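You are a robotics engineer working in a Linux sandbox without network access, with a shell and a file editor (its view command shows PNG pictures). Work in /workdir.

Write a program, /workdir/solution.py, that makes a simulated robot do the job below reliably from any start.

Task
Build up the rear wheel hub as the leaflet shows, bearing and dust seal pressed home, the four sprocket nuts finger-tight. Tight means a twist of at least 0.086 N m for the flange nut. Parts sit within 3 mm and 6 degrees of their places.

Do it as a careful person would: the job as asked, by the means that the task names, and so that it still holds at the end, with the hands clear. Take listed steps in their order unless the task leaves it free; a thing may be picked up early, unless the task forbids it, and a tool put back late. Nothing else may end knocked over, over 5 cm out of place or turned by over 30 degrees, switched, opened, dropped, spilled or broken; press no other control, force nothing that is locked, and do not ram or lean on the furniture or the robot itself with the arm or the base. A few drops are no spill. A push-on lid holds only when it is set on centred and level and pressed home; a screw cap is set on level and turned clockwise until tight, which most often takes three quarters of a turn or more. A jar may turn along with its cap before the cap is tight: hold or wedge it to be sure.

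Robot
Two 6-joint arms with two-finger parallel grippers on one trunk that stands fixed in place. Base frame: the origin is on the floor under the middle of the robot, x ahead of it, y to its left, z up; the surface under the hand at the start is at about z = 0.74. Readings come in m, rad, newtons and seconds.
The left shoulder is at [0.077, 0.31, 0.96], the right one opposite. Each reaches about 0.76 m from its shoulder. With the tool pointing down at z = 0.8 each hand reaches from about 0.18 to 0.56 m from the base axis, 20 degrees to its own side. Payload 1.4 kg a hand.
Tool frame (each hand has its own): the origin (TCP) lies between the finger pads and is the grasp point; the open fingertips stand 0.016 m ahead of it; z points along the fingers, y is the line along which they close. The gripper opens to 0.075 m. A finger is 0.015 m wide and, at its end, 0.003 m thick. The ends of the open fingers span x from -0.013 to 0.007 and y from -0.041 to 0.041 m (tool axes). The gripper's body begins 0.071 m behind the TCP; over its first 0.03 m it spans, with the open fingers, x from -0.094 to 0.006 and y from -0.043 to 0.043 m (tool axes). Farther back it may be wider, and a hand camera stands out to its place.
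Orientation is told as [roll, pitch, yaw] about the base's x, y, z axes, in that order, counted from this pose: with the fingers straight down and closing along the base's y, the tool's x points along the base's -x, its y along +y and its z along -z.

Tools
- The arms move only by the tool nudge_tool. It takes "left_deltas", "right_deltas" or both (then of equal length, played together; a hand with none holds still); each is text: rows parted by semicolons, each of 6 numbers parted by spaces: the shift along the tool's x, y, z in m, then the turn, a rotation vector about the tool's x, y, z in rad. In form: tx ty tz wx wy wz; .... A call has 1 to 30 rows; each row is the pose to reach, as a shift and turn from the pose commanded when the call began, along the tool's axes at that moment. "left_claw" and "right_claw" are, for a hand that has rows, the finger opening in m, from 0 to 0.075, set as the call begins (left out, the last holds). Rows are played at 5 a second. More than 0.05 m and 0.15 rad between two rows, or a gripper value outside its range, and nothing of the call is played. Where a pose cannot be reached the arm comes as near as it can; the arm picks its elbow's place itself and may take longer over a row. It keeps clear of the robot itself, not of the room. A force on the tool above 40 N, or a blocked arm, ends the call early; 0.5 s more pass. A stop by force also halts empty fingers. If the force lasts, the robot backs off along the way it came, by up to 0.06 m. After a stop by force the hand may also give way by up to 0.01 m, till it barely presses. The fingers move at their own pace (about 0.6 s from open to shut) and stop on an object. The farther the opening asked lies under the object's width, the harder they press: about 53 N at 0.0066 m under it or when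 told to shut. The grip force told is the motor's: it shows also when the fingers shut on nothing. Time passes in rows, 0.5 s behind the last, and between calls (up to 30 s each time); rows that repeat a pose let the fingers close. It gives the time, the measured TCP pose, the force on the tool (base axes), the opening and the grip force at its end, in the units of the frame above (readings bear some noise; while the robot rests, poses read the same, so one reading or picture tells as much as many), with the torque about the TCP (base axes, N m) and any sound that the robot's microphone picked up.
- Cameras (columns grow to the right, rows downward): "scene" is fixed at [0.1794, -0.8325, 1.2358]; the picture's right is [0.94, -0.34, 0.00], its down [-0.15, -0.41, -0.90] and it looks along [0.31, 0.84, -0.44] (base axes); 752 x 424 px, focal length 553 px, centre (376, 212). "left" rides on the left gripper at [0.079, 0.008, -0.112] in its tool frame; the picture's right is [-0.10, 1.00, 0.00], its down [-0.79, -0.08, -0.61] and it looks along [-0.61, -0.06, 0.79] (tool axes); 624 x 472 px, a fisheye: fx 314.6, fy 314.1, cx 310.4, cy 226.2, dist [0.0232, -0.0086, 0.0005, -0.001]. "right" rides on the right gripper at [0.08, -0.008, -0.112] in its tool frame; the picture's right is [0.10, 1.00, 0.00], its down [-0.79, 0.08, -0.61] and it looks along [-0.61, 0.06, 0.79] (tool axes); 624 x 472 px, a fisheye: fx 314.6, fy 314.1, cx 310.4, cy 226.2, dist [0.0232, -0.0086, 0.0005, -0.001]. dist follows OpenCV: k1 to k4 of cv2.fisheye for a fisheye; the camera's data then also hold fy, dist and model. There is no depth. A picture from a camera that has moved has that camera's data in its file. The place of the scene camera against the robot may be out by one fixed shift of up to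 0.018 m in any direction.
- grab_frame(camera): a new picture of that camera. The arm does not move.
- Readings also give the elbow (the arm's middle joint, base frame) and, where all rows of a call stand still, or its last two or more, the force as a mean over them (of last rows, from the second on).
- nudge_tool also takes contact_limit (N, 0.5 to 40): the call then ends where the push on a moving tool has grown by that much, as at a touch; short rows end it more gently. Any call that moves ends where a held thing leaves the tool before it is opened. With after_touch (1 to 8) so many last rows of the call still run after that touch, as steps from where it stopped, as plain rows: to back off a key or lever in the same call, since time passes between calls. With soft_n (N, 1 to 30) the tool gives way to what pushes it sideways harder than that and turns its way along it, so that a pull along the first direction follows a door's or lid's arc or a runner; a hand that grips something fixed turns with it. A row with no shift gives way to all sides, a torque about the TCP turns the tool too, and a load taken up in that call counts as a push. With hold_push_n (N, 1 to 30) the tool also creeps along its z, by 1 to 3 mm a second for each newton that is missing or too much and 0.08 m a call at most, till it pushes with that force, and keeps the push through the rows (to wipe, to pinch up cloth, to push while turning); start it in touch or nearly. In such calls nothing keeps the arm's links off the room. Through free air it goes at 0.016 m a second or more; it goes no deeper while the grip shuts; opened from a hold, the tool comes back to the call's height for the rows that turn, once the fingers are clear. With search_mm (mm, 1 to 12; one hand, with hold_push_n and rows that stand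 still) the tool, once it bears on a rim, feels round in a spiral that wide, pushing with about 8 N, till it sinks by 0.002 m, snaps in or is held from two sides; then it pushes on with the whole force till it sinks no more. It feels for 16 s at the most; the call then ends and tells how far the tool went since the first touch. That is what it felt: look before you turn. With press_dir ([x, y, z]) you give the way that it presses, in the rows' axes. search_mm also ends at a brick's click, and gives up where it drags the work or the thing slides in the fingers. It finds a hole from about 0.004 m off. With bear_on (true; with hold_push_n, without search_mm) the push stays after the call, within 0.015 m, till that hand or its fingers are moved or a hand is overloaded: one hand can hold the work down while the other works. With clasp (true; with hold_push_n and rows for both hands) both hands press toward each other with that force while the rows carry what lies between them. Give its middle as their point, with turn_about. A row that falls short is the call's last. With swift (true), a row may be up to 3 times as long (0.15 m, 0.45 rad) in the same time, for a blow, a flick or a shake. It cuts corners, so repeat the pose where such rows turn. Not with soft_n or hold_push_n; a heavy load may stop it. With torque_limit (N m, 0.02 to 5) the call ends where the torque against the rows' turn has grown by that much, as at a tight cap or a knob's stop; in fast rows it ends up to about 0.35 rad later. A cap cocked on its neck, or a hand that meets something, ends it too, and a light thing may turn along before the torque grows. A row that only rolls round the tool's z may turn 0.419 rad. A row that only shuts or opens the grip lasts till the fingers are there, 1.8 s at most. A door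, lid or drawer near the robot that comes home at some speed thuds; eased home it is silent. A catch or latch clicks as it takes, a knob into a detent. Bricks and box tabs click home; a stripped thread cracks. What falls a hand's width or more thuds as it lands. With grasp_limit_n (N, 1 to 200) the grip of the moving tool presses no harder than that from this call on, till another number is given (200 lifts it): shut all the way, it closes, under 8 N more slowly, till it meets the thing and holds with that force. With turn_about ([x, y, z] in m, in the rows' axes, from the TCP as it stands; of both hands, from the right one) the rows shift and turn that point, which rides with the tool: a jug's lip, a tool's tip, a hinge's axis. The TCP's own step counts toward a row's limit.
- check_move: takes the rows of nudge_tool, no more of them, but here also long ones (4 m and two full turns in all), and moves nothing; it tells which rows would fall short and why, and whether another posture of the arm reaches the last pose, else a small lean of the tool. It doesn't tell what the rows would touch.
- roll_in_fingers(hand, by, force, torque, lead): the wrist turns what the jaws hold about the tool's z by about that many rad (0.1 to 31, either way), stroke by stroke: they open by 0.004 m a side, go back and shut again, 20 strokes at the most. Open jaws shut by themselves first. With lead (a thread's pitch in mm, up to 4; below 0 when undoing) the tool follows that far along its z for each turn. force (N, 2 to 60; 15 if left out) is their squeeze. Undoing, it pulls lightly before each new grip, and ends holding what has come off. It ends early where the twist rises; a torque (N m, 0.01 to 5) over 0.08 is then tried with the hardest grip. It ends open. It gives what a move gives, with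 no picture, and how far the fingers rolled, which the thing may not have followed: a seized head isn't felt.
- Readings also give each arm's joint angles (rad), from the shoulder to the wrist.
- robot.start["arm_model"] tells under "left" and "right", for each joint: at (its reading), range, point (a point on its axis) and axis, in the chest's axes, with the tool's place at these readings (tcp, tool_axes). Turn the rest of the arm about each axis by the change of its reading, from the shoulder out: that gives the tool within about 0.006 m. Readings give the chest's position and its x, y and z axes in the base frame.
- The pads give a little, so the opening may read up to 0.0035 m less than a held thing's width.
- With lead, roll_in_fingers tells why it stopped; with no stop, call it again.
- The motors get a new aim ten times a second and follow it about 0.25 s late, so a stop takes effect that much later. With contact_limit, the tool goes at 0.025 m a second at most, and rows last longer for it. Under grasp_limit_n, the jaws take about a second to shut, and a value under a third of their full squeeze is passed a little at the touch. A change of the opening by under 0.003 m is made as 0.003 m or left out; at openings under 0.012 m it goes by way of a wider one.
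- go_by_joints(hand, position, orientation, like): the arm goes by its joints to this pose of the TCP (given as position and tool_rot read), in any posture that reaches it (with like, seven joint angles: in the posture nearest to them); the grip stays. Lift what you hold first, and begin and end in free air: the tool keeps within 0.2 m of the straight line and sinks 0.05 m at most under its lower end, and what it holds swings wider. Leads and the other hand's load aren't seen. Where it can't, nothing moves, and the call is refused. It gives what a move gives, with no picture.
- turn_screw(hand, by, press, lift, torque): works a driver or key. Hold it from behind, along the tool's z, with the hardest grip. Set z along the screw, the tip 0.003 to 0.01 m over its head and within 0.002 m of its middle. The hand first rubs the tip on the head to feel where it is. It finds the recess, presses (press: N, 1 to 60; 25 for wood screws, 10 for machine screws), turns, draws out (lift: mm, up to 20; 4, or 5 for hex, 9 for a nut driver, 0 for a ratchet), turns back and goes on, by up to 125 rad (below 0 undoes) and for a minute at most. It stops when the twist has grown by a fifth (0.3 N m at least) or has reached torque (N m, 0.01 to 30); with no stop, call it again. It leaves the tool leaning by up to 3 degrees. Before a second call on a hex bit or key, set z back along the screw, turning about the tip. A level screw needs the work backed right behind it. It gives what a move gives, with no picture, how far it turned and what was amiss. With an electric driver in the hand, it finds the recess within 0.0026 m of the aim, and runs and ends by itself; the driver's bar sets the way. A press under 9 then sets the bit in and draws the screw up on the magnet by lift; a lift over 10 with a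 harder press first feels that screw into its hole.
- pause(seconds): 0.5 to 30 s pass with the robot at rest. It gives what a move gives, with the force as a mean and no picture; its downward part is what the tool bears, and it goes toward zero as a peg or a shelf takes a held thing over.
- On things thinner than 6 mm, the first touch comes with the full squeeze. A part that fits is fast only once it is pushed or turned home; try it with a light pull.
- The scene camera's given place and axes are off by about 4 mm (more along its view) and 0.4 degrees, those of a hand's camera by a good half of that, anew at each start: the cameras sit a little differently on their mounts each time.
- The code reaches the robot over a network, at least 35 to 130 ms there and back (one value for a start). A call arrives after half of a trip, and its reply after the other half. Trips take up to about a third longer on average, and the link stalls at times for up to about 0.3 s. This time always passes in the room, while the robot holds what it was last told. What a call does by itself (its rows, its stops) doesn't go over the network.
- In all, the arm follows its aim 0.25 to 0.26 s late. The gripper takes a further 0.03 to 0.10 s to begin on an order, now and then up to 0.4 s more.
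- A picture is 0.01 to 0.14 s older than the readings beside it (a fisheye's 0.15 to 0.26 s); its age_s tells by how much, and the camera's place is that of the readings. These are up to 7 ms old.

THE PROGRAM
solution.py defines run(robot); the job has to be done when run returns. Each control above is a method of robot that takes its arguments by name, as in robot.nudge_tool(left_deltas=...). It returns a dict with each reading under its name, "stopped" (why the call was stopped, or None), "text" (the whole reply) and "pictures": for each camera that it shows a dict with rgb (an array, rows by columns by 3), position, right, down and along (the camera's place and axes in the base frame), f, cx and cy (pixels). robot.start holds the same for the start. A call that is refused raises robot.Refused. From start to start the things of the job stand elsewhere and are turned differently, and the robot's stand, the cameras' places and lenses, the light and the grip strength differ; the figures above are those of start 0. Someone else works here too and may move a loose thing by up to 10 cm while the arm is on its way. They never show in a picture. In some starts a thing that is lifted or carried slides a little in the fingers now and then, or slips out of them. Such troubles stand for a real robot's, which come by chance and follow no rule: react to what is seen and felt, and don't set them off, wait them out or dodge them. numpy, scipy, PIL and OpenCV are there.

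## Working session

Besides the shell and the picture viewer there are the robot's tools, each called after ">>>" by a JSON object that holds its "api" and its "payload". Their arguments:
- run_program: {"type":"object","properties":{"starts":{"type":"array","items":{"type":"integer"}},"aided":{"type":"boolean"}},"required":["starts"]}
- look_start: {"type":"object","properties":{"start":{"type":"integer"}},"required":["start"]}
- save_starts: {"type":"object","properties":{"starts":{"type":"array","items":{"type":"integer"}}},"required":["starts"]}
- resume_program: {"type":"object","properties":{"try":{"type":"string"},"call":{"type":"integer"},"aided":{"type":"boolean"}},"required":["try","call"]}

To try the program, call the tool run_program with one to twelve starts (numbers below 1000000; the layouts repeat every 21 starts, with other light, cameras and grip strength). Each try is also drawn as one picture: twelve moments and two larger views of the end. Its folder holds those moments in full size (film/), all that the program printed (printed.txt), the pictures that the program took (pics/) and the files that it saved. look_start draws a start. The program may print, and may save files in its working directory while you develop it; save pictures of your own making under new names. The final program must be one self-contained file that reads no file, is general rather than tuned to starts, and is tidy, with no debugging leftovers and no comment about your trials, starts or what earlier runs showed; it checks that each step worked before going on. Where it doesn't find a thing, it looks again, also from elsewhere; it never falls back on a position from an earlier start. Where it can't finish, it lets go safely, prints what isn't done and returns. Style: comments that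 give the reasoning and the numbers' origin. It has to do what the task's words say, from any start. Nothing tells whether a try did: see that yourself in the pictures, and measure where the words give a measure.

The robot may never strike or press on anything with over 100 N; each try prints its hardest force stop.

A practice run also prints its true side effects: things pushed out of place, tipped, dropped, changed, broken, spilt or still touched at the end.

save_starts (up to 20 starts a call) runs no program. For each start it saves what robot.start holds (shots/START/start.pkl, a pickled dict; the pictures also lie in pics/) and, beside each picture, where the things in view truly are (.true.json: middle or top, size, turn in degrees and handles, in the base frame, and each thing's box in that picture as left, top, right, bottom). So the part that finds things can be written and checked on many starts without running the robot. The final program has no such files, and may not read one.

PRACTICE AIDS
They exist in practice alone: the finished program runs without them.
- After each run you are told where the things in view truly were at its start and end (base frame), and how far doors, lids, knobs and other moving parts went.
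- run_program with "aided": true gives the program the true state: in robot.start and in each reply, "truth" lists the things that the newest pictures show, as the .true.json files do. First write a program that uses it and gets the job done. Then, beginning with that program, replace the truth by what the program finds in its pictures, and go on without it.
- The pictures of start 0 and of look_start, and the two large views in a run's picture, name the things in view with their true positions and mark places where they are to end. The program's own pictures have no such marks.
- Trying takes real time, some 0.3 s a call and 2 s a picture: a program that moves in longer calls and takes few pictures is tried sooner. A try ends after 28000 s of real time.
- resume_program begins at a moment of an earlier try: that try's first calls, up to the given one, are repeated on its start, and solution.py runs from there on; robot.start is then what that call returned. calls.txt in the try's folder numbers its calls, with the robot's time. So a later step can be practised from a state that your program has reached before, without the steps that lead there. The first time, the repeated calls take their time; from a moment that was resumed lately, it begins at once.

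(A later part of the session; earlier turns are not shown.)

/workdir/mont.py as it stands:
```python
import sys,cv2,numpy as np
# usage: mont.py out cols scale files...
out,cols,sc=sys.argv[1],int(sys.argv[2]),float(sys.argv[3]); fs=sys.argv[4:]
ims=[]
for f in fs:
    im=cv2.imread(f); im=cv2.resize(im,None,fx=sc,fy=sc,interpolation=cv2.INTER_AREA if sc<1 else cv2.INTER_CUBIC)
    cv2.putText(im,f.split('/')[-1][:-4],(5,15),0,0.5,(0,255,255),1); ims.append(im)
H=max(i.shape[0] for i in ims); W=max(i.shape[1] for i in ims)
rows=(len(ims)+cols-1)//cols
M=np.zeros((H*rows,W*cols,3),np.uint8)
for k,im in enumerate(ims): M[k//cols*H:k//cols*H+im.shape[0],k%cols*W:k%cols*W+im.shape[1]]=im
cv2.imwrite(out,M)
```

View /workdir/v/m.png

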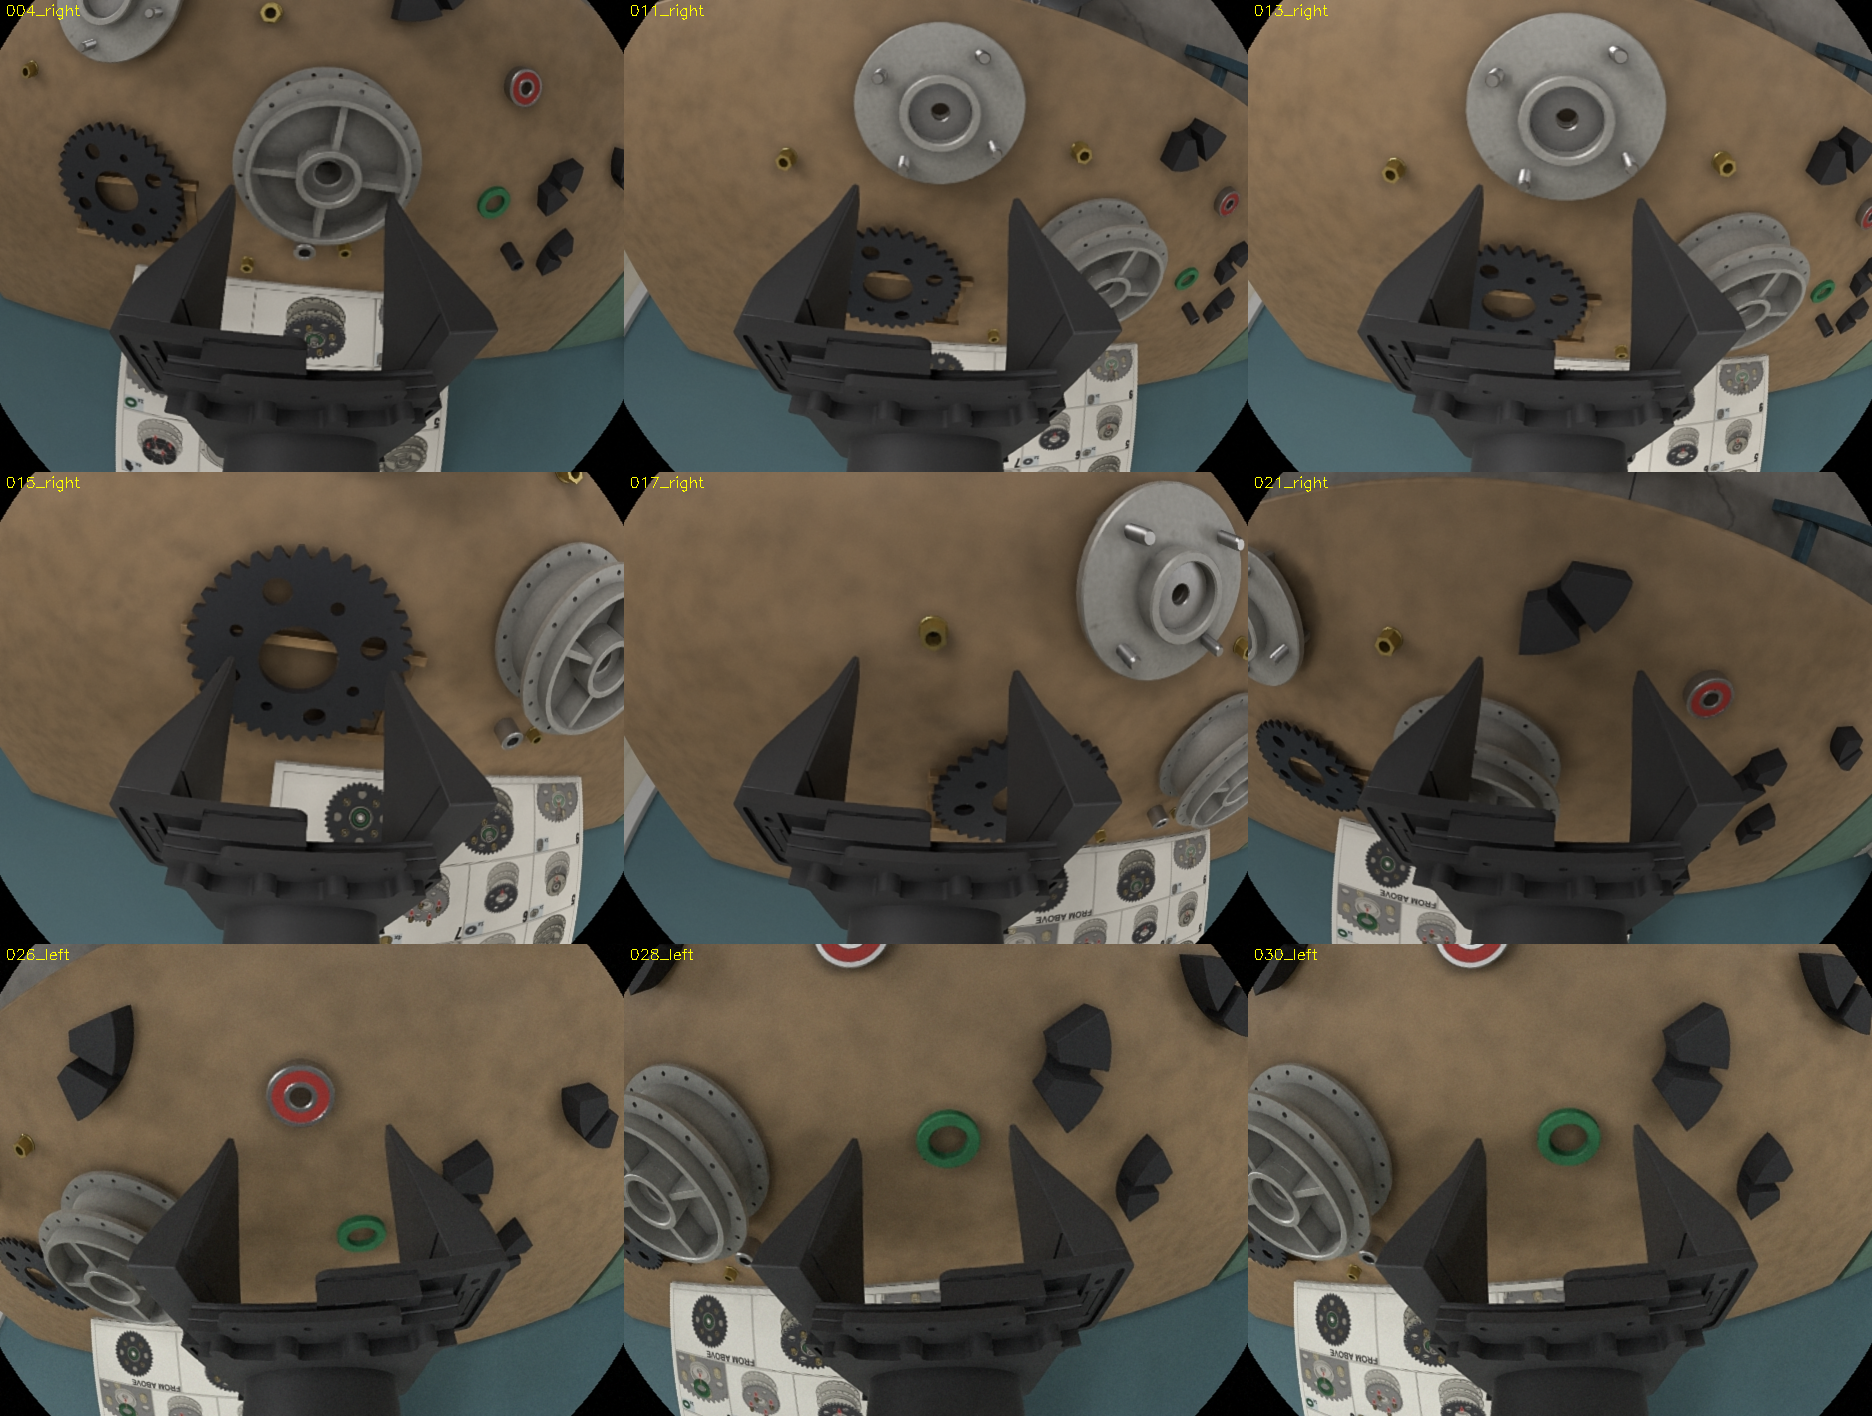

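```bash
cd /workdir; cat > an1.py <<'EOF'
import json,pickle,numpy as np,glob
from scipy.spatial.transform import Rotation as Rot
np.set_printoptions(precision=4,suppress=True,linewidth=200)
def things(i):
    out=[]
    for f in glob.glob(f'shots/{i}/pics/*.true.json'):
        for t in json.load(open(f))['things']:
            if not any(t['name']==o['name'] and t['centre']==o['centre'] for o in out): out.append(t)
    return out
B={'L':np.array([.06,.3]),'R':np.array([.06,-.3])}
for i in range(20):
    T=things(i); s=pickle.load(open(f'shots/{i}/start.pkl','rb'))
    d=lambda t:(np.linalg.norm(np.array(t['centre'][:2])-B['L']),np.linalg.norm(np.array(t['centre'][:2])-B['R']))
    hub=[t for t in T if 'hub' in t['name']][0]
    print(i,len(T),'hub',hub['centre'][:2],hub['yaw'],'L%.2f R%.2f'%d(hub),' '.join('%s:%s%.2f'%(t['name'].split()[-1][:4],'LR'[int(np.argmin(d(t)))],min(d(t))) for t in sorted(T,key=lambda t:t['name']) if t is not hub), [t['tilt'] for t in T if t['tilt']])
for i in range(3):
  s=pickle.load(open(f'shots/{i}/start.pkl','rb'))
  for h in('left','right'):
    m=s['arm_model'][h]
    P=np.array(m['point']);A=np.array(m['axis']);q=np.array(m['at']); tcp=np.array(m['tcp']); X=np.array(m['tool_axes'])
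    # back to zero
    for j in range(7):
        if j==2: continue
        R=Rot.from_rotvec(-q[j]*A[j]/np.linalg.norm(A[j])).as_matrix()
        P[j+1:]=(P[j+1:]-P[j])@R.T+P[j]; A[j+1:]=A[j+1:]@R.T; tcp=R@(tcp-P[j])+P[j]; X=R@X
    print(h);print(np.c_[P,A][[0,1,3,4,5,6]]);print(tcp,X.ravel(), s['chest position'])
EOF
python3 an1.py
```

```text
0 15 hub [0.508, -0.075] -90.0 L0.58 R0.50 tube:L0.55 spro:R0.51 nut:R0.62 nut:R0.38 nut:R0.62 nut:R0.39 seal:L0.51 damp:R0.41 damp:L0.38 damp:L0.53 damp:L0.45 coll:R0.60 carr:R0.33 bear:L0.41 []
1 14 hub [0.521, 0.034] -78.0 L0.53 R0.57 tube:L0.55 spro:R0.52 nut:R0.37 nut:R0.35 nut:R0.37 nut:R0.31 seal:L0.36 damp:L0.62 damp:L0.41 damp:L0.52 damp:L0.32 carr:R0.51 bear:R0.33 []
2 15 hub [0.55, -0.037] 75.0 L0.59 R0.56 tube:R0.41 spro:R0.59 nut:R0.67 nut:R0.47 nut:R0.49 nut:R0.35 seal:R0.43 damp:L0.50 damp:L0.35 damp:L0.67 damp:L0.56 coll:L0.59 carr:R0.43 bear:L0.41 []
3 14 hub [0.648, 0.052] -172.0 L0.64 R0.69 tube:L0.45 spro:R0.61 nut:R0.47 nut:L0.49 nut:R0.48 seal:L0.39 damp:L0.64 damp:L0.47 damp:L0.55 damp:L0.50 coll:L0.68 carr:R0.43 bear:L0.47 [5]
4 15 hub [0.498, -0.128] -83.0 L0.61 R0.47 tube:R0.58 spro:R0.59 nut:R0.38 nut:R0.47 nut:R0.49 nut:R0.52 seal:L0.44 damp:L0.67 damp:L0.39 damp:R0.64 damp:L0.52 coll:R0.69 carr:R0.38 bear:L0.47 []
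5 15 hub [0.563, 0.045] -100.0 L0.56 R0.61 tube:L0.42 spro:R0.61 nut:R0.32 nut:R0.44 nut:R0.41 nut:R0.37 seal:L0.41 damp:L0.57 damp:L0.37 damp:L0.67 damp:L0.56 coll:L0.68 carr:R0.44 bear:R0.45 []
6 15 hub [0.583, -0.114] -94.0 L0.67 R0.56 tube:R0.36 spro:R0.59 nut:R0.44 nut:R0.43 nut:R0.62 nut:R0.38 seal:R0.49 damp:R0.49 damp:L0.38 damp:L0.51 damp:L0.64 coll:L0.56 carr:R0.35 bear:R0.37 []
7 15 hub [0.456, 0.002] -49.0 L0.50 R0.50 tube:L0.60 spro:R0.55 nut:R0.27 nut:R0.44 nut:R0.61 nut:R0.43 seal:R0.65 damp:L0.39 damp:L0.48 damp:L0.36 damp:L0.47 coll:L0.29 carr:R0.38 bear:L0.31 []
8 15 hub [0.408, 0.049] 76.0 L0.43 R0.49 tube:L0.38 spro:R0.56 nut:R0.52 nut:R0.29 nut:L0.54 nut:R0.46 seal:L0.53 damp:L0.61 damp:L0.46 damp:L0.34 damp:L0.39 coll:L0.56 carr:R0.38 bear:L0.29 []
9 15 hub [0.492, 0.044] -77.0 L0.50 R0.55 tube:L0.44 spro:R0.53 nut:R0.40 nut:R0.44 nut:R0.33 nut:R0.40 seal:L0.63 damp:L0.36 damp:L0.45 damp:L0.32 damp:L0.53 coll:L0.55 carr:R0.32 bear:L0.37 []
10 15 hub [0.542, -0.06] 41.0 L0.60 R0.54 tube:L0.41 spro:R0.54 nut:R0.42 nut:R0.45 nut:L0.42 nut:R0.54 seal:L0.46 damp:L0.49 damp:L0.30 damp:L0.48 damp:L0.59 coll:L0.36 carr:R0.34 bear:R0.35 []
11 15 hub [0.508, -0.079] -90.0 L0.59 R0.50 tube:R0.37 spro:R0.54 nut:R0.31 nut:R0.41 nut:R0.42 nut:R0.57 seal:L0.55 damp:L0.52 damp:L0.38 damp:R0.39 damp:L0.59 coll:L0.45 carr:R0.32 bear:L0.46 []
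12 15 hub [0.515, -0.136] 0.0 L0.63 R0.48 tube:L0.45 spro:R0.55 nut:R0.37 nut:R0.44 nut:R0.38 nut:R0.33 seal:L0.43 damp:L0.51 damp:L0.36 damp:R0.39 damp:L0.55 coll:L0.44 carr:R0.38 bear:R0.60 []
13 15 hub [0.671, 0.026] -178.0 L0.67 R0.69 tube:L0.45 spro:R0.66 nut:R0.46 nut:R0.40 nut:R0.49 nut:R0.47 seal:L0.53 damp:L0.49 damp:L0.42 damp:L0.64 damp:L0.70 coll:L0.56 carr:R0.48 bear:L0.43 []
14 15 hub [0.437, -0.022] 85.0 L0.50 R0.47 tube:R0.65 spro:R0.54 nut:R0.40 nut:R0.51 nut:R0.41 nut:R0.41 seal:L0.51 damp:R0.60 damp:L0.35 damp:L0.61 damp:L0.32 coll:L0.49 carr:R0.32 bear:L0.58 []
15 15 hub [0.473, -0.033] 94.0 L0.53 R0.49 tube:L0.49 spro:R0.50 nut:R0.36 nut:R0.29 nut:R0.24 nut:R0.32 seal:L0.34 damp:L0.30 damp:L0.36 damp:L0.44 damp:L0.57 coll:L0.38 carr:R0.32 bear:L0.47 []
16 15 hub [0.425, 0.011] 167.0 L0.47 R0.48 tube:L0.30 spro:R0.54 nut:R0.27 nut:R0.39 nut:R0.48 nut:R0.43 seal:L0.55 damp:L0.41 damp:L0.64 damp:R0.60 damp:L0.51 coll:L0.50 carr:R0.38 bear:R0.57 []
17 15 hub [0.529, -0.029] -94.0 L0.57 R0.54 tube:L0.39 spro:R0.54 nut:R0.58 nut:R0.38 nut:R0.38 nut:R0.37 seal:L0.45 damp:L0.34 damp:L0.44 damp:L0.53 damp:L0.42 coll:L0.34 carr:R0.34 bear:L0.57 []
18 15 hub [0.574, -0.022] -168.0 L0.61 R0.58 tube:L0.48 spro:R0.54 nut:R0.34 nut:R0.41 nut:R0.59 nut:R0.51 seal:L0.57 damp:R0.38 damp:L0.40 damp:L0.45 damp:L0.44 coll:L0.31 carr:R0.34 bear:R0.47 []
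19 15 hub [0.407, -0.015] 0.0 L0.47 R0.45 tube:L0.43 spro:R0.55 nut:R0.35 nut:R0.44 nut:R0.54 nut:R0.37 seal:R0.66 damp:L0.34 damp:L0.68 damp:L0.51 damp:R0.56 coll:L0.57 carr:R0.36 bear:L0.41 []
left
[[ 0.06    0.3    -0.0409  0.      0.     -1.    ]
 [ 0.08    0.3     0.      0.0001  1.      0.    ]
 [ 0.08    0.3     0.264   0.0001  1.      0.    ]
 [ 0.0199  0.3     0.509   0.0001  1.      0.    ]
 [-0.0196  0.3     0.583  -1.      0.0001 -0.    ]
 [ 0.0199  0.2646  0.583   0.0001  1.      0.0001]]
[0.064  0.1336 0.583 ] [ 1.      0.0001 -0.0097 -0.0097 -0.0001 -0.9999 -0.0001  1.     -0.0001] [-0.0001, 0.0001, 0.96]
right
[[ 0.06   -0.3    -0.0409  0.      0.      1.    ]
 [ 0.08   -0.3     0.     -0.0001  1.      0.    ]
 [ 0.08   -0.3     0.264  -0.0001  1.      0.    ]
 [ 0.0201 -0.3     0.5091 -0.0001  1.     -0.    ]
 [-0.0194 -0.3001  0.583   1.      0.0001 -0.    ]
 [ 0.0201 -0.2647  0.583  -0.0001  1.      0.0001]]
[ 0.0641 -0.1338  0.583 ] [ 1.     -0.0001  0.0035 -0.0035  0.0001  1.     -0.0001 -1.      0.0001] [-0.0001, 0.0001, 0.96]
left
[[ 0.06    0.3    -0.0409  0.      0.     -1.    ]
 [ 0.08    0.3     0.     -0.0001  1.      0.    ]
 [ 0.08    0.3     0.264  -0.0001  1.     -0.    ]
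 [ 0.02    0.3     0.509  -0.0001  1.     -0.    ]
 [-0.0194  0.3     0.583  -1.     -0.0001  0.0001]
 [ 0.0201  0.2647  0.5831 -0.      1.      0.0001]]
[0.064  0.1338 0.583 ] [ 1.      0.0002 -0.0114 -0.0114 -0.0001 -1.     -0.0002  1.     -0.0001] [0.0, -0.0, 0.9601]
right
[[ 0.06   -0.3    -0.0409  0.      0.      1.    ]
 [ 0.0799 -0.3     0.      0.      0.9999  0.    ]
 [ 0.08   -0.3     0.264   0.      0.9999 -0.    ]
 [ 0.02   -0.2999  0.5091  0.      0.9999  0.    ]
 [-0.0195 -0.3     0.5831  1.     -0.     -0.    ]
 [ 0.02   -0.2647  0.583   0.0001  1.      0.    ]]
[ 0.064  -0.1337  0.5831] [ 0.9999 -0.      0.0143 -0.0143  0.0001  0.9999 -0.     -1.      0.0001] [0.0, -0.0, 0.9601]
left
[[ 0.06    0.3    -0.0409  0.      0.     -1.    ]
 [ 0.0799  0.3     0.      0.      1.      0.    ]
 [ 0.0799  0.3     0.264   0.      1.      0.    ]
 [ 0.0199  0.3     0.509   0.      1.     -0.    ]
 [-0.0196  0.3     0.583  -1.      0.     -0.    ]
 [ 0.0199  0.2647  0.5829 -0.      1.      0.0001]]
[0.064  0.1338 0.583 ] [ 1.     -0.0001  0.0103  0.0103 -0.0001 -0.9999  0.0002  1.     -0.0001] [0.0, -0.0, 0.9601]
right
[[ 0.06   -0.3    -0.0409  0.      0.      1.    ]
 [ 0.08   -0.3     0.     -0.0001  1.      0.    ]
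 [ 0.08   -0.2999  0.264  -0.0001  1.      0.    ]
 [ 0.02   -0.3     0.509  -0.0001  1.      0.    ]
 [-0.0194 -0.3     0.5829  1.      0.0002 -0.0001]
 [ 0.0201 -0.2646  0.5829 -0.0002  1.     -0.0001]]
[ 0.064  -0.1336  0.583 ] [ 1.      0.      0.0002 -0.0002 -0.0001  1.      0.     -1.     -0.0001] [0.0, -0.0, 0.9601]
```

```bash
cd /workdir; mkdir -p dev
cat > dev/base.py <<'EOF'
import numpy as np, time, pickle, json, cv2
from scipy.spatial.transform import Rotation as Rot
np.set_printoptions(precision=4,suppress=True,linewidth=200)
R0=np.diag([-1.,1,-1])
def rot(rpy): return Rot.from_euler('xyz',rpy).as_matrix()@R0
def rpy(R): return Rot.from_matrix(R@R0).as_euler('xyz')
def rv(w): return Rot.from_rotvec(w).as_matrix()
def lg(R): return Rot.from_matrix(R).as_rotvec()
def Rz(a): return rv([0,0,a])
def ori(yaw,tilt,roll=0): return Rz(yaw)@rv([0,-tilt,0])@R0@Rz(roll)
BASE={'left':np.array([.06,.3,.96]),'right':np.array([.06,-.3,.96])}
def ik(h,p,R):
    W=np.asarray(p)-.1663*R[:,2]-.044*R[:,0]-BASE[h]
    a=np.arctan2(W[1],W[0]); Ra=Rz(-a); W=Ra@W; z=Ra@R[:,2]; x=Ra@R[:,0]
    q5=np.arccos(np.clip(z[1],-1,1)); ph=np.arctan2(z[0],z[2])%(2*np.pi)
    u,v=W[0]-.02-.074*np.sin(ph),W[2]-.074*np.cos(ph)
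    D=np.hypot(u,v); l1,l2=.264,np.hypot(.06,.245); b=np.arctan2(.06,.245)
    c=(D*D-l1*l1-l2*l2)/(2*l1*l2)
    if abs(c)>1: return None
    e=np.arccos(c); q2=np.arctan2(u,v)-np.arctan2(l2*np.sin(e),l1+l2*np.cos(e)); q3=e+b; q4=ph-q2-q3
    x0=np.array([np.cos(ph),0,-np.sin(ph)]); q6=np.arctan2(np.cross(x0,x)@z,x0@x)
    return np.array([a,q2,q3,q4,q5,q6]) if h=='right' else np.array([-a,q2,q3,q4,np.pi-q5,-q6])
def ok(h,p,R):
    q=ik(h,p,R); return q is not None and abs(q[3])<1.5 and abs(q[5])<2.0 and q[2]>.4
class Dev:
    def __init__(s,robot):
        s.robot=robot; s.r=robot.start; s.cmd={h:s.pose(h) for h in BASE}; s.log=[]; s.truth=robot.start.get('truth'); s.n=0
    def pose(s,h): return np.array(s.r[h+'_position']),rot(s.r[h+'_tool_rot'])
    def q(s,h): return np.array(s.r[h+'_joint angles'])[[0,1,3,4,5,6]]
    def note(s,h,tag=''):
        p,R=s.pose(h); pc,Rc=s.cmd[h]
        print(tag,'t',s.r['time'],'p',p,'p-cmd mm',((p-pc)*1e3).round(1),'rot',np.degrees(lg(R@Rc.T)).round(1),'F',s.r[h+'_force'],'T',s.r[h+'_wrist_torque'],'w',s.r[h+'_grip_width'],s.r[h+'_grip_force'],s.r['stopped'] or '',[l for l in s.r['text'].split('\n') if not l.startswith(('time','left_','right_','chest')) and 'joints allow' not in l] or '')
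    def rows(s,h,poses,claw=None,**k):
        pc,Rc=s.cmd[h]
        txt=';'.join(' '.join('%.5f'%v for v in np.r_[Rc.T@(p-pc),lg(Rc.T@R)]) for p,R in poses)
        if claw is not None: k[h+'_claw']=claw
        s.r=s.robot.nudge_tool(**{h+'_deltas':txt},**k); s.cmd[h]=poses[-1]
        return s.r
    def path(s,h,p,R,step=.03,astep=.12):
        p0,Ra=s.cmd[h]; p=np.array(p,float); w=lg(Ra.T@R)
        n=int(max(1,np.ceil(max(np.linalg.norm(p-p0)/step,np.linalg.norm(w)/astep))))
        return [(p0+(p-p0)*(i+1)/n,Ra@rv(w*(i+1)/n)) for i in range(n)]
    def move(s,h,p,R=None,step=.03,hold=0,tag='move',**k):
        R=s.cmd[h][1] if R is None else R
        P=s.path(h,p,R,step); P+=P[-1:]*hold
        for i in range(0,len(P),30): s.rows(h,P[i:i+30],**k)
        if tag: s.note(h,tag)
    def joints(s,h,p,R):
        s.r=s.robot.go_by_joints(hand=h,position=[float(v) for v in p],orientation=[float(v) for v in rpy(R)]); s.cmd[h]=(np.array(p,float),R); s.note(h,'joints')
    def snap(s,c,tag=''):
        g=s.robot.grab_frame(camera=c); pic=g['pictures'][c]; s.truth=g.get('truth')
        s.log.append(dict(cam=c,pic=pic,truth=s.truth,r={k:v for k,v in s.r.items() if k not in('pictures','arm_model')},tag=tag,cmd=dict(s.cmd))); return pic
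    def save(s): pickle.dump(s.log,open('log.pkl','wb'))
    def thing(s,name,k=0): return [t for t in s.truth if name in t['name']][k]
EOF
cat > dev/e2.py <<'EOF'
def run(robot):
    d=Dev(robot); h='right'
    for hh in BASE: print(d.q(hh),ik(hh,*d.pose(hh)))
    hub=np.array([.508,-.075,.80]); az=np.arctan2(.225,.448)
    def view(c,dist,yaw,tilt,roll=0,tag='',h='right'):
        R=ori(yaw,tilt,roll)
        # camera looks at c: along the ray a little above the fingers
        cam=np.array([.08,-.008 if h=='right' else .008,-.112]); ray=np.array([-.35,0,.94])
        p=c-R@(cam+ray*dist)
        if not ok(h,p,R) or p[2]<.785: print('skip',tag,p,ik(h,p,R)); return
        d.move(h,p,R,hold=2); d.snap(h,tag)
    d.joints(h,[.38,-.15,.92],ori(.3,.2))
    for dist,yaw,tilt,roll in[(.25,az,.1,0),(.2,az,.2,0),(.17,az,.2,0),(.2,az,.5,0),(.25,az,.8,0),(.2,az+.6,.4,0),(.2,az-.6,.4,0),(.2,az,.3,1),(.2,az,.3,-1),(.2,az,.3,-1.6),(.3,az,.4,0)]:
        view(hub,dist,yaw,tilt,roll,'hub')
    car=np.array([.383,-.255,.77])
    for dist,yaw,tilt,roll in[(.2,.1,0,0),(.2,.1,-.3,0),(.17,.1,0,0),(.18,.1,.5,0),(.18,-.8,.7,0),(.18,-1.,.9,0)]:
        view(car,dist,yaw,tilt,roll,'car')
    d.move(h,[.42,-.28,.9],ori(0,.3))
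    spr=np.array([.574,-.279,.755])
    for dist,yaw,tilt,roll in[(.22,0,.2,0),(.18,0,.2,0),(.2,0,.6,0),(.2,0,.3,1.2),(.2,0,.3,-1.2)]:
        view(spr,dist,yaw,tilt,roll,'spr')
    d.move(h,[.55,-.15,.93],ori(.3,.6))
    d.move(h,[.66,-.10,.95],ori(0.1,1.0)); d.snap(h,'leaf')
    d.move(h,[.45,-.12,.9],ori(az,.3))
    # hub by its boss
    R=ori(np.pi/4,.3)
    d.move(h,hub+[0,0,.05],R,hold=2); d.snap(h,'pre')
    d.move(h,hub+[0,0,.003],R,step=.01,hold=2); d.snap(h,'at')
    d.move(h,hub+[0,0,.003],R,claw=0,hold=5); d.snap(h,'grip')
    d.move(h,hub+[0,0,.03],R,step=.005,hold=3); d.snap(h,'lift'); print(d.thing('hub'))
    d.move(h,hub+[-.02,-.07,.03],R,step=.01,hold=3); d.snap(h,'lift'); print(d.thing('hub'))
    d.move(h,hub+[-.02,-.07,.003],R,step=.005,hold=3)
    d.move(h,hub+[-.02,-.07,.003],R,claw=.075,hold=3)
    d.move(h,hub+[-.02,-.07,.08],R,hold=3); d.snap(h,'end'); print(d.thing('hub'))
    d.save()
EOF
cat dev/base.py dev/e2.py > solution.py
```

```text
(no output)
```

>>> {"api": "run_program", "payload": {"starts": [0], "aided": true}}

```text
start 0: the program ran to its end; ended at 76 s after 62 calls; force stops 0; side effects: none; picture: runs/004_start0/film.png
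truly, at the start (base frame, m): rear wheel hub middle [0.508, -0.075, 0.771], turned -90.0 degrees; black distance tube middle [0.596, 0.179, 0.757], turned 103.0 degrees; rubber damper middle [0.36, -0.022, 0.751], turned 45.0 degrees; rubber damper middle [0.44, 0.303, 0.751], turned -37.0 degrees; rubber damper middle [0.588, 0.266, 0.751], turned -96.0 degrees; rubber damper middle [0.492, 0.192, 0.751], turned 77.0 degrees; sprocket carrier middle [0.383, -0.255, 0.761], turned -160.0 degrees; chain sprocket middle [0.574, -0.279, 0.752], turned -68.0 degrees; silver axle collar middle [0.619, -0.077, 0.751], turned 1.0 degrees; wheel bearing middle [0.407, 0.089, 0.746], turned 108.0 degrees; green dust seal middle [0.534, 0.118, 0.744], turned -27.0 degrees; flange nut middle [0.623, -0.032, 0.746], turned 98.0 degrees; flange nut middle [0.401, -0.134, 0.746], turned 1.0 degrees; flange nut middle [0.663, -0.138, 0.746], turned 136.0 degrees; flange nut middle [0.443, -0.374, 0.746], turned -75.0 degrees
truly, at the end (base frame, m): rear wheel hub middle [0.476, -0.141, 0.771], turned -88.0 degrees; black distance tube middle [0.596, 0.179, 0.757], turned 103.0 degrees; rubber damper middle [0.36, -0.022, 0.751], turned 45.0 degrees; rubber damper middle [0.44, 0.303, 0.751], turned -37.0 degrees; rubber damper middle [0.588, 0.266, 0.751], turned -96.0 degrees; rubber damper middle [0.492, 0.192, 0.751], turned 77.0 degrees; sprocket carrier middle [0.383, -0.255, 0.761], turned -160.0 degrees; chain sprocket middle [0.574, -0.279, 0.752], turned -68.0 degrees; silver axle collar middle [0.619, -0.077, 0.751], turned 1.0 degrees; wheel bearing middle [0.407, 0.089, 0.746], turned 108.0 degrees; green dust seal middle [0.534, 0.118, 0.744], turned -27.0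 degrees; flange nut middle [0.623, -0.032, 0.746], turned 98.0 degrees; flange nut middle [0.399, -0.134, 0.746], turned -2.0 degrees; flange nut middle [0.663, -0.138, 0.746], turned 136.0 degrees; flange nut middle [0.443, -0.374, 0.746], turned -75.0 degrees; rear hub leaflet middle [0.789, -0.075, 0.873], turned -90.0 degrees
 -0.3] F [-3.2, 0.0, 0.3] T [-0.01, -0.02, -0.03] w 0.075 0.0  
move t 45.0 p [ 0.5378 -0.2722  0.8189] p-cmd mm [-1.5 -1.2 -4.5] rot [0.2 0.7 0. ] F [1.9, -0.6, -0.3] T [0.0, 0.05, 0.0] w 0.075 0.0  
move t 48.2 p [ 0.5621 -0.2858  0.8318] p-cmd mm [-0.  -0.4  0.9] rot [-0.2 -0.3  0. ] F [-2.6, 0.3, 0.7] T [-0.06, -0.04, 0.01] w 0.075 0.1  
move t 53.4 p [ 0.5465 -0.2689  0.8227] p-cmd mm [-1.4 -2.1 -3.8] rot [ 0.1  0.6 -0.3] F [2.3, 1.8, 0.3] T [0.02, 0.05, 0.0] w 0.075 0.0  
move t 55.8 p [ 0.5504 -0.1503  0.9258] p-cmd mm [ 0.4 -0.3 -4.2] rot [-0.   0.8  0.1] F [-4.2, -2.2, -2.8] T [0.03, -0.09, 0.08] w 0.075 0.0  
move t 57.3 p [ 0.6599 -0.0987  0.9508] p-cmd mm [-0.1  1.3  0.8] rot [0.1 0.3 0.3] F [-7.9, -4.3, -1.7] T [0.02, -0.02, 0.03] w 0.075 0.1  
move t 59.6 p [ 0.451  -0.1215  0.8967] p-cmd mm [ 1.  -1.5 -3.3] rot [-0.2 -0.2 -0.5] F [7.4, 2.4, 0.3] T [-0.03, 0.0, -0.04] w 0.075 0.0  
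move t 61.1 p [ 0.5084 -0.0782  0.8514] p-cmd mm [ 0.4 -3.2  1.4] rot [ 0.3 -0.4 -0.5] F [-2.5, -2.0, -0.1] T [-0.01, -0.05, -0.03] w 0.075 0.2  
move t 63.1 p [ 0.5088 -0.0763  0.8069] p-cmd mm [ 0.8 -1.3  3.9] rot [ 0.  -0.2 -0.3] F [-0.4, 0.8, 0.7] T [-0.05, -0.01, 0.0] w 0.075 0.1  
move t 65.1 p [ 0.5066 -0.0742  0.8045] p-cmd mm [-1.4  0.8  1.5] rot [ 0.3  0.3 -0.1] F [2.5, 0.3, 1.4] T [0.06, 0.32, 0.04] w 0.0477 53.3  
move t 67.5 p [ 0.4954 -0.08    0.8069] p-cmd mm [-12.6  -5.  -23.1] rot [-1.2  3.   0. ] F [-5.7, -3.3, -6.8] T [0.15, -0.15, -0.01] w 0.0477 52.9  
{'name': 'rear wheel hub', 'centre': [0.496, -0.082, 0.772], 'size': [0.144, 0.144, 0.062], 'yaw': -90.0, 'tilt': 1, 'foot_top_z': [0.74, 0.805]}
move t 70.4 p [ 0.4757 -0.1427  0.8042] p-cmd mm [-12.3   2.3 -25.8] rot [-0.5  3.5  0.6] F [1.5, 2.5, -9.0] T [-0.01, -0.08, 0.02] w 0.0478 52.5  
{'name': 'rear wheel hub', 'centre': [0.476, -0.141, 0.771], 'size': [0.144, 0.144, 0.062], 'yaw': -88.0, 'tilt': 0, 'foot_top_z': [0.74, 0.802]}
move t 72.8 p [ 0.4757 -0.1426  0.8027] p-cmd mm [-12.3   2.4  -0.3] rot [-0.4  3.1  0.5] F [3.6, 2.9, 4.0] T [-0.2, -0.1, 0.0] w 0.0477 53.0  
move t 74.3 p [ 0.4819 -0.1411  0.8005] p-cmd mm [-6.1  3.9 -2.5] rot [0.1 1.2 0.5] F [1.5, 1.2, -0.6] T [0.04, 0.09, -0.02] w 0.0747 0.1  
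move t 76.1 p [ 0.4879 -0.1432  0.8775] p-cmd mm [-0.1  1.8 -2.5] rot [0.3 0.4 0.1] F [-0.4, -0.4, -1.0] T [0.06, -0.03, 0.0] w 0.0747 0.0  
{'name': 'rear wheel hub', 'centre': [0.476, -0.141, 0.771], 'size': [0.144, 0.144, 0.062], 'yaw': -88.0, 'tilt': 0, 'foot_top_z': [0.74, 0.802]}
```

```bash
cd /workdir/runs/004_start0; cut -c1-170 printed.txt | head -32; ls pics | grep png | tr '\n' ' '; cd pics; python3 ../../../mont.py ../../../v/m.png 4 0.75 $(ls 0*_right.png | tail -n +2 | head -20)
```

```text
[-0.529  0.082  1.642  1.408  1.593 -0.527] [-0.5276  0.0838  1.641   1.4105  1.5937 -0.5258]
[0.29  0.248 1.548 1.342 1.564 0.291] [0.2905 0.2471 1.5491 1.3414 1.5647 0.2905]
joints t 0.9 p [ 0.3798 -0.1489  0.9213] p-cmd mm [-0.2  1.1  1.3] rot [ 0.3 -0.1 -0.2] F [4.6, 2.0, 1.4] T [-0.02, 0.12, -0.05] w 0.075 0.1  
skip hub [ 0.4868 -0.0767  0.9216] None
move t 3.1 p [ 0.5005 -0.0711  0.8798] p-cmd mm [ 0.8 -0.9  3.3] rot [ 0.1 -0.4 -0.5] F [-3.6, -0.8, 0.1] T [0.0, -0.02, 0.02] w 0.075 0.1  
move t 4.5 p [ 0.5158 -0.0632  0.8531] p-cmd mm [ 1.9 -0.1  2.2] rot [-0.  -0.4 -0.4] F [-1.8, -1.9, -0.8] T [0.01, -0.04, -0.01] w 0.075 0.1  
move t 6.1 p [ 0.4799 -0.0797  0.8683] p-cmd mm [ 0.2  0.6 -3.2] rot [-0.2  0.5 -0.2] F [1.5, 0.2, 0.6] T [-0.02, 0.0, 0.03] w 0.075 0.0  
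move t 7.7 p [ 0.4202 -0.1083  0.8803] p-cmd mm [-0.7  1.5 -0. ] rot [0.1 0.4 0. ] F [0.7, 0.1, -0.9] T [0.04, 0.03, 0.01] w 0.075 0.0  
move t 9.9 p [ 0.4905 -0.0888  0.8761] p-cmd mm [-0.6  0.2  2.2] rot [ 0.1 -0.5 -0.4] F [-1.0, -0.2, -0.1] T [-0.01, -0.03, -0.04] w 0.075 0.0  
move t 12.9 p [ 0.4888 -0.0644  0.8758] p-cmd mm [-0.1 -0.1  1.9] rot [ 0.2 -0.4  0.4] F [-1.8, -1.3, -0.1] T [0.04, 0.02, 0.04] w 0.075 0.0  
move t 14.9 p [ 0.4984 -0.0851  0.872 ] p-cmd mm [-1.7 -1.6 -4.2] rot [-0.8  0.2  0.2] F [0.1, 1.0, -0.7] T [-0.03, 0.01, -0.02] w 0.075 0.1  
move t 19.3 p [ 0.4802 -0.075   0.8688] p-cmd mm [-0.9 -0.7 -3.4] rot [-0.2  0.7 -0.2] F [1.7, 0.6, 0.4] T [-0.04, 0.01, -0.04] w 0.075 0.0  
move t 21.6 p [ 0.4754 -0.0814  0.8671] p-cmd mm [-1.1 -1.5 -3.1] rot [-0.1  0.4 -0.2] F [1.8, 1.4, -0.3] T [0.02, 0.01, 0.0] w 0.075 0.0  
move t 25.4 p [ 0.4239 -0.1072  0.9451] p-cmd mm [-0.8  0.7 -1.7] rot [-0.3  0.3  0.4] F [-0.3, 0.1, -0.7] T [0.03, 0.0, -0.01] w 0.075 0.0  
move t 27.6 p [ 0.3935 -0.2445  0.8456] p-cmd mm [ 1.3  1.5 -0.4] rot [-0.1 -0.6  0.2] F [-1.9, 0.2, 1.1] T [0.01, 0.02, -0.04] w 0.075 0.1  
move t 29.2 p [ 0.4151 -0.2423  0.8415] p-cmd mm [1.  1.5 1.8] rot [-0.3 -0.5  0.2] F [-2.3, 0.9, -0.4] T [-0.02, 0.02, -0.02] w 0.075 0.0  
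move t 30.8 p [ 0.4032 -0.2439  0.8153] p-cmd mm [ 0.6  1.1 -2.5] rot [ 0.2  0.6 -0.1] F [2.1, 0.6, -0.1] T [0.01, 0.02, 0.01] w 0.075 0.0  
move t 32.8 p [ 0.369  -0.248   0.8273] p-cmd mm [-0.8  0.3 -1. ] rot [0.1 0.5 0. ] F [1.7, 1.1, -0.9] T [0.03, 0.03, 0.06] w 0.075 0.0  
move t 35.4 p [ 0.3735 -0.232   0.8245] p-cmd mm [ 1.4  0.3 -0.2] rot [ 0.3 -0.3  0.3] F [0.1, -0.5, 0.4] T [0.02, 0.01, 0.04] w 0.075 0.0  
move t 37.1 p [ 0.3728 -0.2223  0.8191] p-cmd mm [ 1.6 -0.4  0.2] rot [ 0.3 -0.1  0.2] F [0.4, -1.9, 1.2] T [0.03, -0.02, 0.02] w 0.075 0.0  
move t 39.7 p [ 0.4203 -0.2781  0.9003] p-cmd mm [0.3 1.9 0.3] rot [-0.1 -0.4 -0. ] F [-6.1, 0.5, -2.0] T [-0.07, -0.09, -0.1] w 0.075 0.1  
move t 41.6 p [ 0.56   -0.2716  0.8493] p-cmd mm [ 1.9 -0.6  0.8] rot [-0.2 -0.6 -0.3] F [-4.5, -0.6, -0.3] T [-0.04, -0.06, -0.03] w 0.075 0.1  
move t 43.0 p [ 0.5811 -0.2712  0.8164] p-cmd mm [ 1.8 -0.2  2. ] rot [-0.2 -0.6 -0.3] F [-3.2, 0.0, 0.3] T [-0.01, -0.02, -0.03] w 0.075 0.0  
move t 45.0 p [ 0.5378 -0.2722  0.8189] p-cmd mm [-1.5 -1.2 -4.5] rot [0.2 0.7 0. ] F [1.9, -0.6, -0.3] T [0.0, 0.05, 0.0] w 0.075 0.0  
move t 48.2 p [ 0.5621 -0.2858  0.8318] p-cmd mm [-0.  -0.4  0.9] rot [-0.2 -0.3  0. ] F [-2.6, 0.3, 0.7] T [-0.06, -0.04, 0.01] w 0.075 0.1  
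move t 53.4 p [ 0.5465 -0.2689  0.8227] p-cmd mm [-1.4 -2.1 -3.8] rot [ 0.1  0.6 -0.3] F [2.3, 1.8, 0.3] T [0.02, 0.05, 0.0] w 0.075 0.0  
move t 55.8 p [ 0.5504 -0.1503  0.9258] p-cmd mm [ 0.4 -0.3 -4.2] rot [-0.   0.8  0.1] F [-4.2, -2.2, -2.8] T [0.03, -0.09, 0.08] w 0.075 0.0  
move t 57.3 p [ 0.6599 -0.0987  0.9508] p-cmd mm [-0.1  1.3  0.8] rot [0.1 0.3 0.3] F [-7.9, -4.3, -1.7] T [0.02, -0.02, 0.03] w 0.075 0.1  
move t 59.6 p [ 0.451  -0.1215  0.8967] p-cmd mm [ 1.  -1.5 -3.3] rot [-0.2 -0.2 -0.5] F [7.4, 2.4, 0.3] T [-0.03, 0.0, -0.04] w 0.075 0.0  
move t 61.1 p [ 0.5084 -0.0782  0.8514] p-cmd mm [ 0.4 -3.2  1.4] rot [ 0.3 -0.4 -0.5] F [-2.5, -2.0, -0.1] T [-0.01, -0.05, -0.03] w 0.075 0.2  
move t 63.1 p [ 0.5088 -0.0763  0.8069] p-cmd mm [ 0.8 -1.3  3.9] rot [ 0.  -0.2 -0.3] F [-0.4, 0.8, 0.7] T [-0.05, -0.01, 0.0] w 0.075 0.1  
move t 65.1 p [ 0.5066 -0.0742  0.8045] p-cmd mm [-1.4  0.8  1.5] rot [ 0.3  0.3 -0.1] F [2.5, 0.3, 1.4] T [0.06, 0.32, 0.04] w 0.0477 53.3  
000_left.png 000_right.png 000_scene.png 003_right.png 005_right.png 008_right.png 010_right.png 012_right.png 015_right.png 017_right.png 020_right.png 022_right.png 025_right.png 027_right.png 029_right.png 032_right.png 034_right.png 036_right.png 039_right.png 042_right.png 045_right.png 047_right.png 050_right.png 053_right.png 056_right.png 060_right.png 062_right.png 065_right.png 067_right.png 070_right.png 075_right.png 
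```

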